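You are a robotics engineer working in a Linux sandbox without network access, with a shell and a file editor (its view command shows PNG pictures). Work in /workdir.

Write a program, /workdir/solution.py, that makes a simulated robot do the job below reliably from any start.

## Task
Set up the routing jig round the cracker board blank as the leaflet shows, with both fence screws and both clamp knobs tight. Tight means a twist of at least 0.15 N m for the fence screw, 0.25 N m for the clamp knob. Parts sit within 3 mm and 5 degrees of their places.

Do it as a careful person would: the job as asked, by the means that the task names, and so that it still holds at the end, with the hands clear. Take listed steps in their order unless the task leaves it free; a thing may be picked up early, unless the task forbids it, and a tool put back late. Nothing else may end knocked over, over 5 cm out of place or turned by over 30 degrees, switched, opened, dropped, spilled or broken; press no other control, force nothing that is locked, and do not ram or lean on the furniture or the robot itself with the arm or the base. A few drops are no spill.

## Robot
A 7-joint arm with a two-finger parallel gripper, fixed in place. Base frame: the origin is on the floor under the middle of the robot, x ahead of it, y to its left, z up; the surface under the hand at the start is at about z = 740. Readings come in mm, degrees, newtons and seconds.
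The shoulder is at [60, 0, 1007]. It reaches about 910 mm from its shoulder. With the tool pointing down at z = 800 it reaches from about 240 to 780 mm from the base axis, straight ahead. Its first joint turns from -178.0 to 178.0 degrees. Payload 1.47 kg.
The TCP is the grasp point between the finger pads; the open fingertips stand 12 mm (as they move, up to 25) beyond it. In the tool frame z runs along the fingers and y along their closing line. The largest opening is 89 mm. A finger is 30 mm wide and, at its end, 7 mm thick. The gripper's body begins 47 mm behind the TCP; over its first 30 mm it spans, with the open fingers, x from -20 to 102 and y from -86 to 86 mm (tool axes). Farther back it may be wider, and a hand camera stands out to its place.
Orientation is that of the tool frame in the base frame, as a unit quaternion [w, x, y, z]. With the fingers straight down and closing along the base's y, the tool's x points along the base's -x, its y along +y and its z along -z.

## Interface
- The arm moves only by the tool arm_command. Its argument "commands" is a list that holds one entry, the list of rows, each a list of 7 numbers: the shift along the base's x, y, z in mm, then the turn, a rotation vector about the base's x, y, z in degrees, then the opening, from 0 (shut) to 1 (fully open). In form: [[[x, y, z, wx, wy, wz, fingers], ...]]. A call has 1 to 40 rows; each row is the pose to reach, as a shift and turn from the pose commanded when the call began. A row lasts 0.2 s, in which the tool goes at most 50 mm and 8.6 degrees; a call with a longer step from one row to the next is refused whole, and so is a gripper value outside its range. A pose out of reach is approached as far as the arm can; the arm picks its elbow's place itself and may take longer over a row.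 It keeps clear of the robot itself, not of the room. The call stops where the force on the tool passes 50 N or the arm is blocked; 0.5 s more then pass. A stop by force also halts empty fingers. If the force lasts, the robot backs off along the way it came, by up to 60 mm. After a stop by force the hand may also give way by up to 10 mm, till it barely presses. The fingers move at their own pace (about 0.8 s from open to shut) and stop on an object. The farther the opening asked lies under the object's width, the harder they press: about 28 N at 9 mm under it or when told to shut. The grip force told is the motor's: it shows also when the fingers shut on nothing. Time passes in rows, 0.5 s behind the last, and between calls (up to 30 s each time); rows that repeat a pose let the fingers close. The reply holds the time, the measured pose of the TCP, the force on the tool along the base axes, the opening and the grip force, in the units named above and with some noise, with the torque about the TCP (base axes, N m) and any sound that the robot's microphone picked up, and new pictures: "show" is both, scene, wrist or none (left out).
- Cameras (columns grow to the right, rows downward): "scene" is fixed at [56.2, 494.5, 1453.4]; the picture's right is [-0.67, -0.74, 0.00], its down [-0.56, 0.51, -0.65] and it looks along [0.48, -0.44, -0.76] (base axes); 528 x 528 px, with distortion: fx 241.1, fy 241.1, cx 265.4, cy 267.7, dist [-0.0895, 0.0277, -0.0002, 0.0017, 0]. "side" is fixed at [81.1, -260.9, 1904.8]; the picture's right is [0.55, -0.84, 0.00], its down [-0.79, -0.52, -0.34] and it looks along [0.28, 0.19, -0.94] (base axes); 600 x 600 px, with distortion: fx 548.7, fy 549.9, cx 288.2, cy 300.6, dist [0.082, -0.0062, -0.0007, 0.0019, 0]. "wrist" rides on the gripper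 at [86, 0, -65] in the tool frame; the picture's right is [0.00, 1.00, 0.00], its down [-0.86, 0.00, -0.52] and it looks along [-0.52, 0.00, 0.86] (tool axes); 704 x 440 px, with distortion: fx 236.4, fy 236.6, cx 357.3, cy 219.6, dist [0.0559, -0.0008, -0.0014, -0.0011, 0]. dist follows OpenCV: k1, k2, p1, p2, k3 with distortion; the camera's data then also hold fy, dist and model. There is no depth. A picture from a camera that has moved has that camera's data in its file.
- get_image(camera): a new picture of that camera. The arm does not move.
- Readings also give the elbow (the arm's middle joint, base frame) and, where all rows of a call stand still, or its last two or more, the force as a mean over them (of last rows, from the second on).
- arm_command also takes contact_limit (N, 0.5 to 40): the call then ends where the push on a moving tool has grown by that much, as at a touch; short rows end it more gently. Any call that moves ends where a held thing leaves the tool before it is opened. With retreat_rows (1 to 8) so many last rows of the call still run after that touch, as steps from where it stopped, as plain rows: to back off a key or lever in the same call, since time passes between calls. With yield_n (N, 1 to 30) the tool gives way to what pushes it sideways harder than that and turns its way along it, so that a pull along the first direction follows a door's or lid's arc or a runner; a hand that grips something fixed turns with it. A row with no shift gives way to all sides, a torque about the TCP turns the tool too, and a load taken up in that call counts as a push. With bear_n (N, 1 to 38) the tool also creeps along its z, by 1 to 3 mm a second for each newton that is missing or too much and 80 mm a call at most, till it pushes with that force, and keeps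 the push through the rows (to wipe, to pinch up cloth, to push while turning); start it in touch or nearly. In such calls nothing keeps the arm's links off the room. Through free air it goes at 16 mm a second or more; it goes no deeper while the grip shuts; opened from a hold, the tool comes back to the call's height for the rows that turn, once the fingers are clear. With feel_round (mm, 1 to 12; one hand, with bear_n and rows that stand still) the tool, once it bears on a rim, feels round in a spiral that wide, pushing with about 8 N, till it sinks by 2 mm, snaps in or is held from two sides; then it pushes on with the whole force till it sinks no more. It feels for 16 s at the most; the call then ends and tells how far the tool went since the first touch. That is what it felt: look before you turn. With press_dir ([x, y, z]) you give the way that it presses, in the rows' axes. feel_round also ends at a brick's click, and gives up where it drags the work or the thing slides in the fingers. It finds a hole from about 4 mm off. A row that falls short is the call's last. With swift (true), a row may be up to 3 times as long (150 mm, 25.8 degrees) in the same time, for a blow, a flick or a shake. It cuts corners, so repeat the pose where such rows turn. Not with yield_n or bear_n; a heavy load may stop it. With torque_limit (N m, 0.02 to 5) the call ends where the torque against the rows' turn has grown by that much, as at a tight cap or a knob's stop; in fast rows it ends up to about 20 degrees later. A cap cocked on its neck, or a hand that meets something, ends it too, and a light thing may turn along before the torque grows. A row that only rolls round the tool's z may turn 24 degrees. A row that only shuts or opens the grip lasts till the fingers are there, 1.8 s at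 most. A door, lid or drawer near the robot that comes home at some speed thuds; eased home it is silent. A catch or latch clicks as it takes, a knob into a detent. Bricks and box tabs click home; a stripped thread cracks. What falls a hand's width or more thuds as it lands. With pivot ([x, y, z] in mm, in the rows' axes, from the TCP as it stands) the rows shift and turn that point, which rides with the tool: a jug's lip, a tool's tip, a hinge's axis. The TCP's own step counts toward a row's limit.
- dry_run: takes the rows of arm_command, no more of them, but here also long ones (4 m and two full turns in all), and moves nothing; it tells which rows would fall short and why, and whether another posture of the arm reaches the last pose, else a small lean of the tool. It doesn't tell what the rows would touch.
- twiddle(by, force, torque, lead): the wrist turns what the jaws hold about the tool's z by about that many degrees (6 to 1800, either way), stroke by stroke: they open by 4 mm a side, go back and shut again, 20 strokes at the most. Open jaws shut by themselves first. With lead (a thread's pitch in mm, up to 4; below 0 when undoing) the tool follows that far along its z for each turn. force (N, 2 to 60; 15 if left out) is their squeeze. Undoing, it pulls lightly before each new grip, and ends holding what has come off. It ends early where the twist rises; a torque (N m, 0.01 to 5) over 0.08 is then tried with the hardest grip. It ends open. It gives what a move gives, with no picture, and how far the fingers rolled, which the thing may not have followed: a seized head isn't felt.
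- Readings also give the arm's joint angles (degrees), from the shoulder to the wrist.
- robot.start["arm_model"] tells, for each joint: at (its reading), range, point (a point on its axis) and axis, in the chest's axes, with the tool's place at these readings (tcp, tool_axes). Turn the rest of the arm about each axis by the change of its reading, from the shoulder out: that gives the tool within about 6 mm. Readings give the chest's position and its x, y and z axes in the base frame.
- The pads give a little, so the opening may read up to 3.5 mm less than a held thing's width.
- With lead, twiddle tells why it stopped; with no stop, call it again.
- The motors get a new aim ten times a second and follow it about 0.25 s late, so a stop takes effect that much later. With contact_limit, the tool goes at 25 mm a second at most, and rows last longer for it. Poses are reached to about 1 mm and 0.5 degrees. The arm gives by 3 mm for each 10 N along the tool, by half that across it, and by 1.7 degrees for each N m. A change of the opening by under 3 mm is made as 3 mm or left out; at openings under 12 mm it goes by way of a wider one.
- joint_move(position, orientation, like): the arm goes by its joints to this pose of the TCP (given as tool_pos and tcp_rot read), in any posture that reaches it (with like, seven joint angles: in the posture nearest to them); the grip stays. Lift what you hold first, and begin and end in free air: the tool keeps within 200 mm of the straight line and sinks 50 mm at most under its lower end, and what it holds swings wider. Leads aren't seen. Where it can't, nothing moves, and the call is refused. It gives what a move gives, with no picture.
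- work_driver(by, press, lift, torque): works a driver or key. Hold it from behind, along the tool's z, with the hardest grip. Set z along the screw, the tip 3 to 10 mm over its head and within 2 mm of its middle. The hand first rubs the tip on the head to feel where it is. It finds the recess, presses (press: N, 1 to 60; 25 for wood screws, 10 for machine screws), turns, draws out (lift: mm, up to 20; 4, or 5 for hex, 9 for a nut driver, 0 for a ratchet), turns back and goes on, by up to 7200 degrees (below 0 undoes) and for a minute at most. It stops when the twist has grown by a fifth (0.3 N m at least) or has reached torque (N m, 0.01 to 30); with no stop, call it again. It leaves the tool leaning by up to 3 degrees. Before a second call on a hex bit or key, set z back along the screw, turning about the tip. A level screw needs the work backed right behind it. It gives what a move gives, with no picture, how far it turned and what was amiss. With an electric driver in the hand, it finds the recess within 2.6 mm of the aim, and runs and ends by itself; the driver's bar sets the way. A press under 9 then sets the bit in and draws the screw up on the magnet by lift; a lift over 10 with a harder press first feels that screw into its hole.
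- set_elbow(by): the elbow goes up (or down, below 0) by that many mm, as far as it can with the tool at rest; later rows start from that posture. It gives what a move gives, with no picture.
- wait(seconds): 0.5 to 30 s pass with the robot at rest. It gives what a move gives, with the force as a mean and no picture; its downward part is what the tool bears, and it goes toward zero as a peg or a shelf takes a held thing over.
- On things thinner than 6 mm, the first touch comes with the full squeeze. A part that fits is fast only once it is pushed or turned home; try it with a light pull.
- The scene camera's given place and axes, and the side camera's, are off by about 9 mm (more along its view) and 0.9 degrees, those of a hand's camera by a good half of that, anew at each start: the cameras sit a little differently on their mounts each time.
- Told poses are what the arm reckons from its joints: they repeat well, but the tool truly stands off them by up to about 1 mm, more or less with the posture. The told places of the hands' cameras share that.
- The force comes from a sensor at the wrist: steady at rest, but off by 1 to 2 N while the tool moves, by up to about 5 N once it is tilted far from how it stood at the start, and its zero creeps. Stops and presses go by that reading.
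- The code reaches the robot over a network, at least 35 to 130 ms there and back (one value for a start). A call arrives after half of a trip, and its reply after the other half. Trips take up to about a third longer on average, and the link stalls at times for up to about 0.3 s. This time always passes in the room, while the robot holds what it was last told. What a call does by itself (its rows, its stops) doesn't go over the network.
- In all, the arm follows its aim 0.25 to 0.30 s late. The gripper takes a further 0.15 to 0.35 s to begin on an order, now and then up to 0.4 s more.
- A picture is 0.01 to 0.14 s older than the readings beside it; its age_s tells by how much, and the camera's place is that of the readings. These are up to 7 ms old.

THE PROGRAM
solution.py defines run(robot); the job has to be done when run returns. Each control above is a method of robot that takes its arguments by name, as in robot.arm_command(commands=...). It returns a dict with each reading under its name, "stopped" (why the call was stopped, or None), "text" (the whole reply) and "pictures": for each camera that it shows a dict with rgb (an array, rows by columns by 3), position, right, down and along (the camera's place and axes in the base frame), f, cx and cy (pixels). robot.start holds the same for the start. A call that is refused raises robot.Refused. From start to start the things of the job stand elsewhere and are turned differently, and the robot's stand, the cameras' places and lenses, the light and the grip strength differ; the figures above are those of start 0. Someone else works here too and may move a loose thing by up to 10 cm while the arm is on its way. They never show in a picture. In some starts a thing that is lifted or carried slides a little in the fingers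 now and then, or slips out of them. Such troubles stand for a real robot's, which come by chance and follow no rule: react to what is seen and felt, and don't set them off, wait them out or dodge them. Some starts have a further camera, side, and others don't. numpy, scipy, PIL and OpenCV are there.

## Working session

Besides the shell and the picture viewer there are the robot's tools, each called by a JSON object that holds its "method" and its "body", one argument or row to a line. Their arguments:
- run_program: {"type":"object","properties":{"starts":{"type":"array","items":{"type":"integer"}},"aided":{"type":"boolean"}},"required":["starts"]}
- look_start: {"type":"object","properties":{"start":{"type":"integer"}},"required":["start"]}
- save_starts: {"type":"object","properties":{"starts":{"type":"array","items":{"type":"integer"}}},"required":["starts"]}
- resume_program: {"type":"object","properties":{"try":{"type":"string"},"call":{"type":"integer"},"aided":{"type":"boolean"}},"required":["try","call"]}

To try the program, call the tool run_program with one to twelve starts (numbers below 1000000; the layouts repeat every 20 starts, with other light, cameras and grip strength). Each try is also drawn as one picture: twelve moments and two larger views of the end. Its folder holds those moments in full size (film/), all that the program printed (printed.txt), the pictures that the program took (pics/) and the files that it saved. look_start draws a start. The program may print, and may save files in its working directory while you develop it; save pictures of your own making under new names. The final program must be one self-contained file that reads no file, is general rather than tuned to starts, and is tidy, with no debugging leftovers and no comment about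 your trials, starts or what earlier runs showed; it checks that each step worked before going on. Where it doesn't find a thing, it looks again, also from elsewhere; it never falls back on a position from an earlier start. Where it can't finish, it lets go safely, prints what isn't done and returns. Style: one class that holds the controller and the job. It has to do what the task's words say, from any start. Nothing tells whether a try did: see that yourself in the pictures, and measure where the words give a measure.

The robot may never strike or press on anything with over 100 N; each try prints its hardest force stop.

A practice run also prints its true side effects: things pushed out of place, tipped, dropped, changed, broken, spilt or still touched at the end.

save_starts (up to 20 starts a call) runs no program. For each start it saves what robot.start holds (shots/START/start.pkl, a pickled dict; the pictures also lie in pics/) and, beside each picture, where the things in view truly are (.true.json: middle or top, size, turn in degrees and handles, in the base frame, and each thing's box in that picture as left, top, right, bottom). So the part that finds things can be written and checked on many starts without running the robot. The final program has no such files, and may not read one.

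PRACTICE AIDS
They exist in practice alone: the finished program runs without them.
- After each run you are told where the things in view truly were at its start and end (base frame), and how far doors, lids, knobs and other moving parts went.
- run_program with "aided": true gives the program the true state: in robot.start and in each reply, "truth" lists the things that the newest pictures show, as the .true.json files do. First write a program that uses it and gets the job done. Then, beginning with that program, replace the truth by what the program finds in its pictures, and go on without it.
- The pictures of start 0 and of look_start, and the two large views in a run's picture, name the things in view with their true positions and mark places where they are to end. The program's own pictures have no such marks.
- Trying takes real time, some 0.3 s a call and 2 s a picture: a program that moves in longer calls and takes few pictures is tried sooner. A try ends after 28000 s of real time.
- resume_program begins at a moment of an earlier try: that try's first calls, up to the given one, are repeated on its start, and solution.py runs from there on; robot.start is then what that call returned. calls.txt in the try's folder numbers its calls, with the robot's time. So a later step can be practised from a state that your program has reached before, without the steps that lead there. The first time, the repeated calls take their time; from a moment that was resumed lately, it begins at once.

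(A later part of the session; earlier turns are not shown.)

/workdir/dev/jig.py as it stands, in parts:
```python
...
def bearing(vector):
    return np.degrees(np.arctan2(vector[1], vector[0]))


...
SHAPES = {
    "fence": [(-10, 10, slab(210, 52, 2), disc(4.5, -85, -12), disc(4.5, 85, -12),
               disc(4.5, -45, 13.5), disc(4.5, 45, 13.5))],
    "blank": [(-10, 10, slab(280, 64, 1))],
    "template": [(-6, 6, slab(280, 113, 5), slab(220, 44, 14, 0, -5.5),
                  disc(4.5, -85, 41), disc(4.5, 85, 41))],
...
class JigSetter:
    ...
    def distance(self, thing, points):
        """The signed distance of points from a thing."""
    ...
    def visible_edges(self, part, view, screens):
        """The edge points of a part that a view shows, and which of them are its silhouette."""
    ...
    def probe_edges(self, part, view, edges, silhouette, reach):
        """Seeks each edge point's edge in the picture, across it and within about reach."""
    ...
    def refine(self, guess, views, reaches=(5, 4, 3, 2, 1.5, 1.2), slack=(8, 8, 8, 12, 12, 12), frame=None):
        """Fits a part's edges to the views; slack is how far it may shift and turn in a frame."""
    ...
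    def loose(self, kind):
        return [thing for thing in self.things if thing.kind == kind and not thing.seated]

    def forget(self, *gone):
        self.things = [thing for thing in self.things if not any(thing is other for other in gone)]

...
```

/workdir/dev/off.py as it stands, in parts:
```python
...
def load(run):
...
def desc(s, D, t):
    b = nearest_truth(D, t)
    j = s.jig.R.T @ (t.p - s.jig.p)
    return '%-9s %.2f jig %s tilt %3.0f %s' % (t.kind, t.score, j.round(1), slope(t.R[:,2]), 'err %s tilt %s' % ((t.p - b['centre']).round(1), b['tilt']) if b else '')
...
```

View /tmp/a.png

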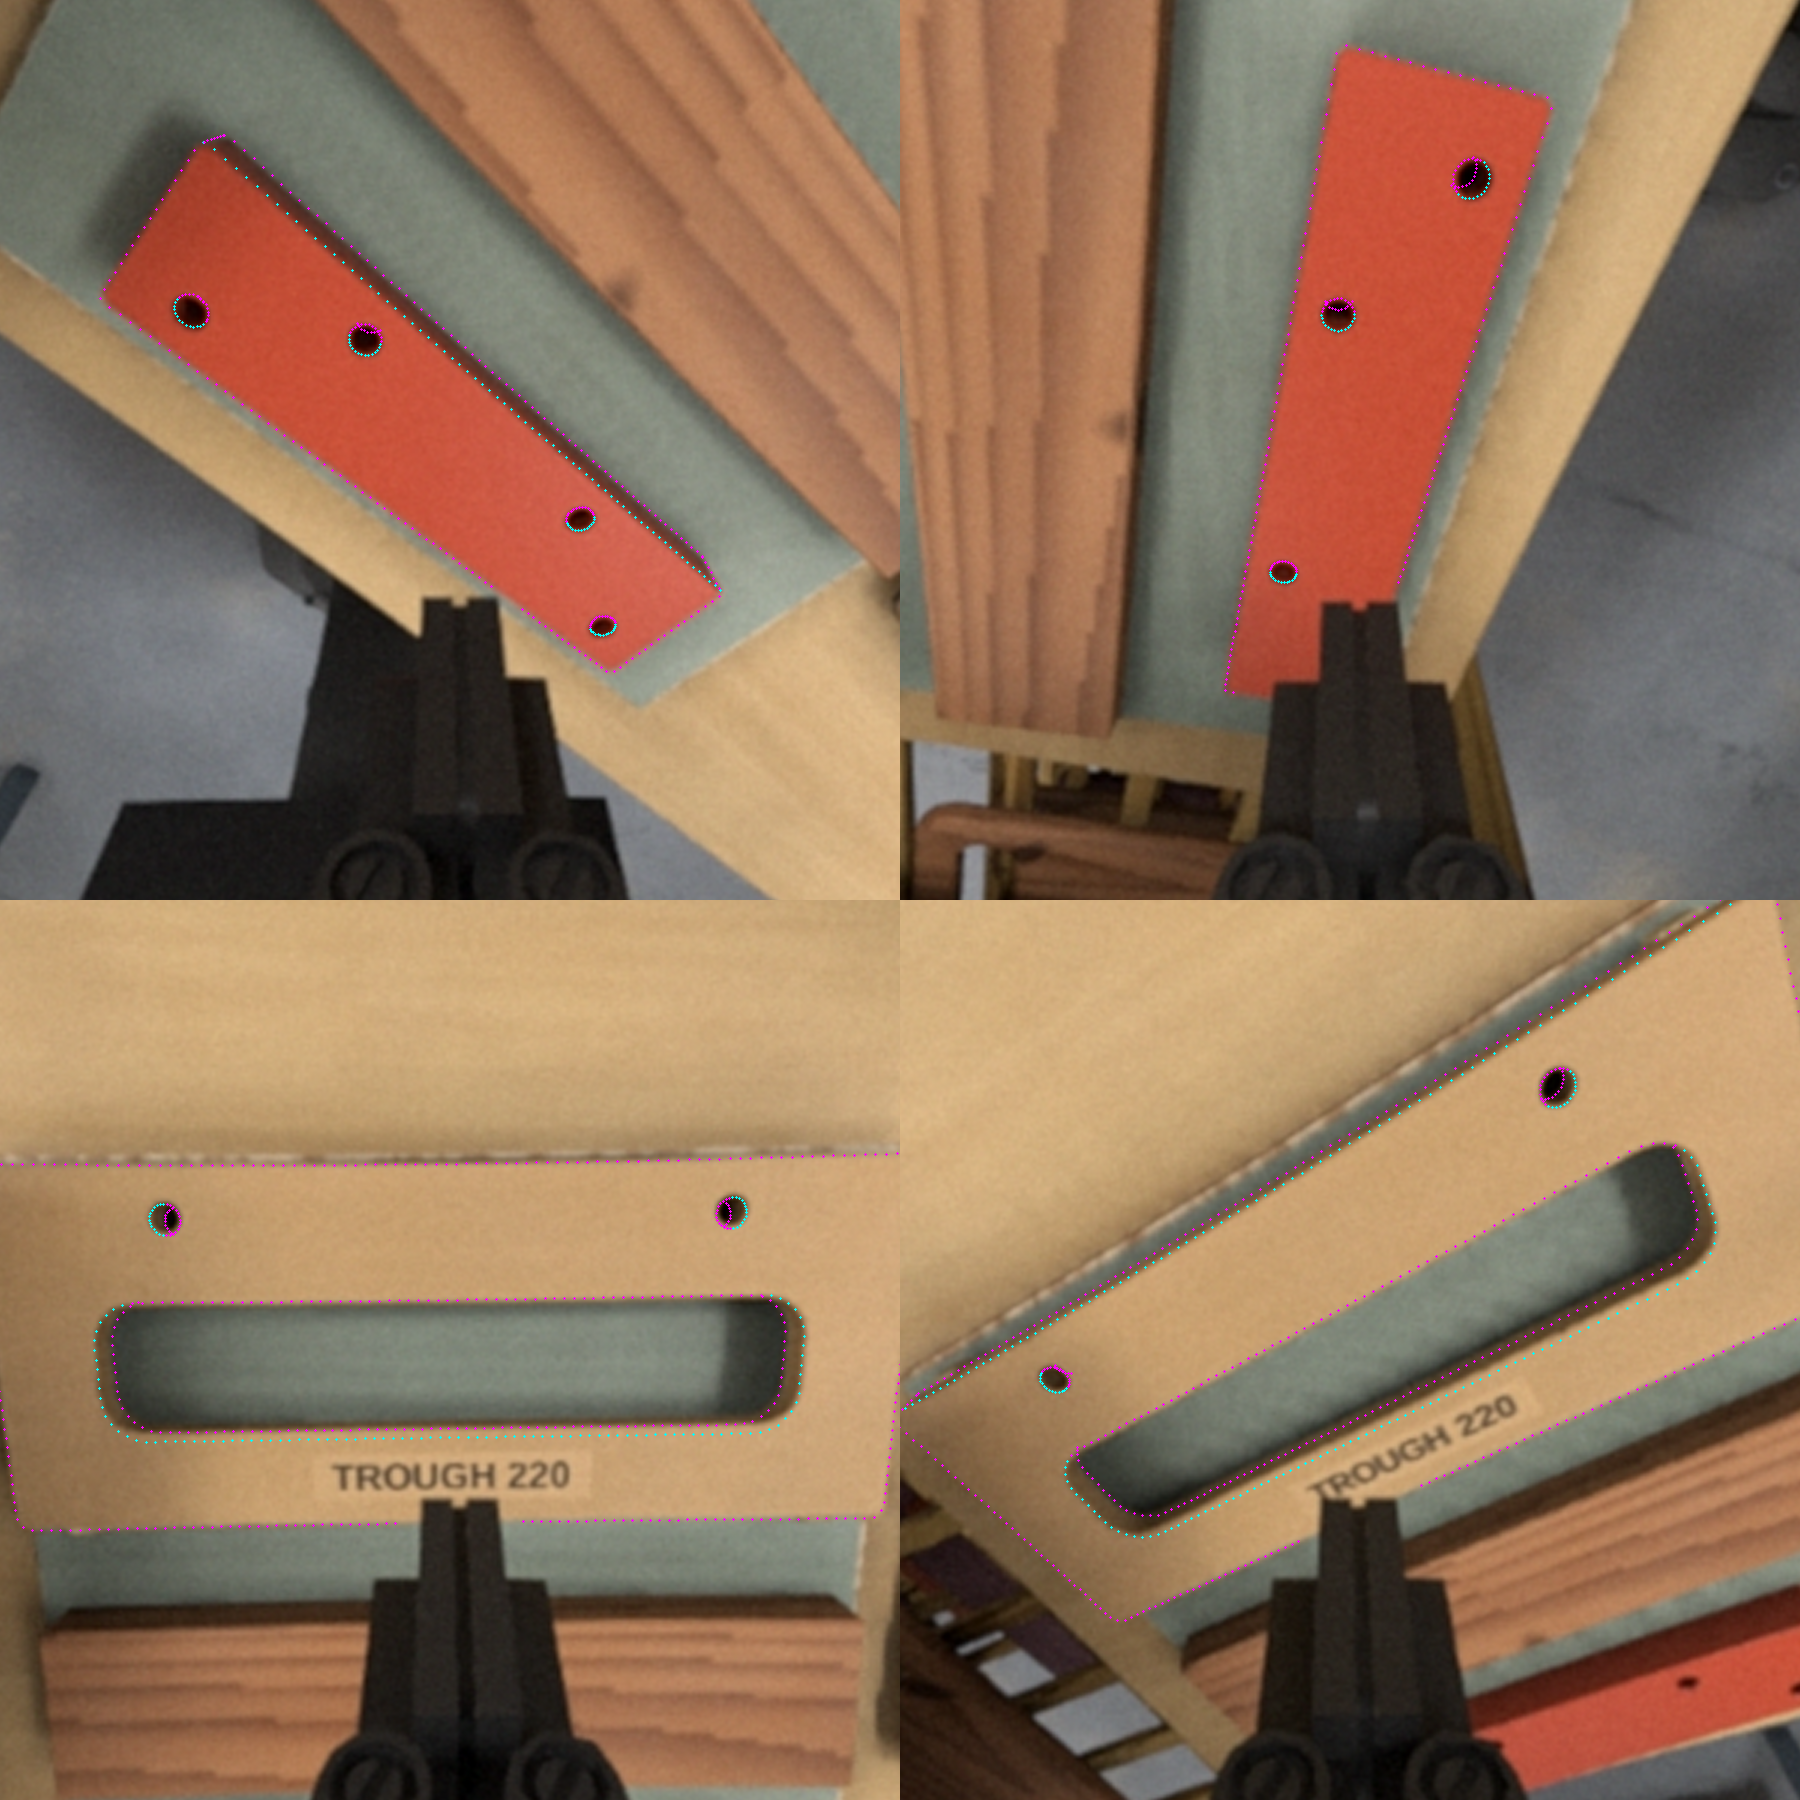

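```bash
cd /workdir/dev; cat > o5.py <<'EOF'
from off import *
import collections
s,V,D = load('017_start42')
def groups(f,vs,G):
    for v in vs:
        E,sil=s.visible_edges(f,v,[t for t in s.things+s.floors if s.distance(t,f.p)<150 and np.linalg.norm(t.p-f.p)>4])
        if sil.sum()<5: continue
        pts,across,off,trust,pix,tint,_=s.probe_edges(f,v,E,sil,1.5)
        big=SHAPES[f.kind][0][2][2]>30
        for e,k,o,tr,a in zip(E,sil,off,trust,across):
            if tr<0.5: continue
            n=e[9:12]; 
            q=('+x','+y','-x','-y')[int(round(bearing(n)/90))%4] if big else ''
            hole='' if not e[13] else 'hole' if not big else ('slot' if f.kind=='template' and e[1]<30 else 'hole%d'%round(abs(e[0])/42))
            G[(f.kind,('z%.0f'%e[2]) if e[12] else 'side r%.0f'%(np.hypot(*e[:2])//8*8 if not big else 0),hole,q,'sil' if k else 'in')].append(o)
G=collections.defaultdict(list)
for si,kind in ((1,'fence'),(2,'blank'),(3,'template'),(4,'bar'),(6,'bar'),(8,'knob'),(9,'post'),(10,'post'),(11,'peg'),(12,'peg'),(13,'peg'),(14,'screw'),(12,'socket'),(8,'key')):
    n,m,sp,k,st=D['scans'][si]; s.things,s.floors=pickle.loads(st)
    old=min(s.loose(kind),key=lambda t:np.linalg.norm(t.p-m)); s.forget(old)
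    vs=[V[i] for i in n]
    f=s.refine(old,vs); print(desc(s,D,f)); groups(f,vs,G)
last=None
for k in sorted(G):
    if len(G[k])>25:
        if k[0]!=last: print('\n'+k[0],end=': '); last=k[0]
        print(' '.join(x for x in k[1:] if x),'%+.2f(%d)'%(np.median(G[k]),len(G[k])),end=' | ')
EOF
python o5.py
```

```text
fence     0.70 jig [-404.6 -161.    -1.8] tilt   0 err [-0.3  1.1 -1.6] tilt 0
blank     0.73 jig [-409.3  -63.    -1.9] tilt   0 err [-0.3  0.7 -1.7] tilt 0
template  0.54 jig [-415.5   63.     6.3] tilt   0 err [-0.5  1.1 -1.5] tilt 0
bar       0.71 jig [320.7  -4.9  -3.2] tilt   2 err [ 0.7  0.2 -1.1] tilt 0
bar       0.77 jig [320.2  69.9  -3.2] tilt   2 err [ 0.3  0.4 -1. ] tilt 0
knob      0.68 jig [457.3 -17.2   0.2] tilt   0 err [ 0.5 -0.1 -2.7] tilt 0
post      0.58 jig [318.1 -52.1  11.6] tilt   0 err [ 0.4  0.7 -1.2] tilt 0
post      0.58 jig [258.2 -61.2  11.5] tilt   1 err [ 0.7  0.7 -1.3] tilt 0
peg       0.58 jig [ 200.6 -158.1   -7. ] tilt   5 err [ 0.5  0.9 -1.8] tilt 0
peg       0.66 jig [ 426.6 -162.9    1.4] tilt  12 err [-1.2 -1.3 -2.4] tilt 0
peg       0.53 jig [400.9  84.6   5.4] tilt   1 err [0.7 0.8 1.6] tilt 0
screw     0.76 jig [ 480.2 -174.7   -6.6] tilt  79 err [ 0.3  0.4 -1.4] tilt 83
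socket    0.37 jig [ 455.7 -160.1   -3.9] tilt  14 
key       0.45 jig [475.9  35.2  72. ] tilt   2 err [ 0.8 -0.2 34.2] tilt 0

bar: side r0 +y sil -0.86(35) | side r0 -y sil -0.88(28) | z-8 +y sil -0.27(40) | z8 +x in -0.21(26) | z8 +y in -0.39(50) | z8 +y sil +0.02(226) | z8 -x in -0.07(38) | z8 -y sil -0.08(267) | z8 hole0 +y in +0.71(30) | z8 hole0 -y sil +0.68(26) | 
blank: z-10 +y sil -1.01(84) | z-10 -y sil -0.45(117) | z10 +x sil +0.09(63) | z10 +y in +0.19(93) | z10 +y sil -0.07(160) | z10 -x sil +0.01(62) | z10 -y in +0.09(186) | z10 -y sil -0.03(92) | 
fence: z-10 +y sil -0.49(70) | z-10 -y sil -0.74(70) | z10 +x sil -0.09(51) | z10 +y in -0.06(70) | z10 +y sil -0.05(140) | z10 -x sil -0.02(33) | z10 -y in -0.02(70) | z10 -y sil -0.20(115) | 
key: z-9 -y sil -0.71(92) | z9 +y sil -0.09(145) | z9 -y in -0.16(77) | z9 -y sil -0.03(48) | 
knob: side r16 sil -0.29(242) | z-3 sil -1.34(160) | z13 in -0.06(174) | z13 sil -0.01(248) | z13 hole in +0.40(47) | z13 hole sil +0.61(43) | 
peg: side r0 sil +0.23(32) | side r8 sil -0.37(252) | z-1 sil -0.65(205) | z-14 sil -0.16(68) | z14 in -0.06(197) | z14 sil -0.42(245) | 
post: side r8 sil -0.03(314) | z-10 sil -0.20(169) | z-22 sil +0.37(29) | z22 in +0.03(177) | z22 sil -0.03(204) | 
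screw: side r0 sil -0.47(183) | z-17 sil -0.57(30) | z17 sil -0.39(54) | z9 in -0.02(39) | z9 sil -0.13(52) | 
socket: side r8 sil -0.82(72) | z-6 sil -1.25(52) | z-6 hole sil +0.29(30) | z6 in +0.37(92) | z6 sil -0.26(124) | z6 hole in +0.08(47) | z6 hole sil +0.51(35) | 
template: z-6 +y sil -2.12(91) | z-6 -y sil -2.21(91) | z-6 slot +x sil -0.44(35) | z-6 slot +y sil +0.66(140) | z-6 slot -x sil -0.26(36) | z-6 slot -y sil +0.05(76) | z6 +x sil -0.01(102) | z6 +y in -0.01(91) | z6 +y sil -0.05(115) | z6 -x sil +0.01(106) | z6 -y in -0.21(91) | z6 -y sil +0.07(159) | z6 slot +x in +0.14(36) | z6 slot +y in +2.68(48) | z6 slot -x in -0.03(38) | z6 slot -y in +0.85(79) | z6 slot -y sil +0.76(134) | 
```

```bash
cd /workdir; ls runs/017_start42/pics | head -8; ls runs/017_start42/pics | wc -l; ls runs/017_start42/pics | tail -4; du -sh runs; df -h . | tail -1; head -5 runs/017_start42/calls.txt; python - <<'EOF'
import pickle,numpy as np
S=pickle.load(open('shots/0/start.pkl','rb')); print(S['arm_model']['range']); print([k for k in S])
c=pickle.load(open('dev/cal.pkl','rb')); print([round(v[8],2) for v in c.values()])
EOF
grep -i -A3 twiddle runs/009_start11/printed.txt | head -40; cat runs/009_start11/calls.txt | tail -8
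```

```text
000_scene.json
000_scene.png
000_side.json
000_side.png
000_wrist.json
000_wrist.png
004_wrist.json
004_wrist.png
120
155_wrist.json
155_wrist.png
157_wrist.json
157_wrist.png
1.5G	runs
/dev/vda        252G  2.9G   79G   4% /
1 2.0 s arm_command
2 5.9 s joint_move
3 6.7 s arm_command
4 8.2 s joint_move
5 9.0 s arm_command
[[-175.0, 175.0], [-116.0, 118.0], [-175.0, 175.0], [-3.0, 181.0], [-175.0, 175.0], [-95.0, 178.0], [-175.0, 175.0]]
['stopped', 'text', 'clock', 'tool_pos', 'tcp_rot', 'wrist_force', 'torque', 'width', 'grasp_force', 'joint angles', 'elbow', 'chest position', 'chest axes', 'pictures', 'arm_model']
[np.float64(759.9), np.float64(759.23), np.float64(759.75), np.float64(760.52), np.float64(759.95), np.float64(758.88), np.float64(759.71), np.float64(759.91), np.float64(759.91), np.float64(760.11), np.float64(759.8), np.float64(760.14), np.float64(759.85)]
96 230.1 s twiddle
97 230.1 s get_image
98 230.2 s get_image
99 230.2 s get_image
100 256.8 s twiddle
101 256.9 s get_image
102 256.9 s get_image
103 257.0 s get_image
```

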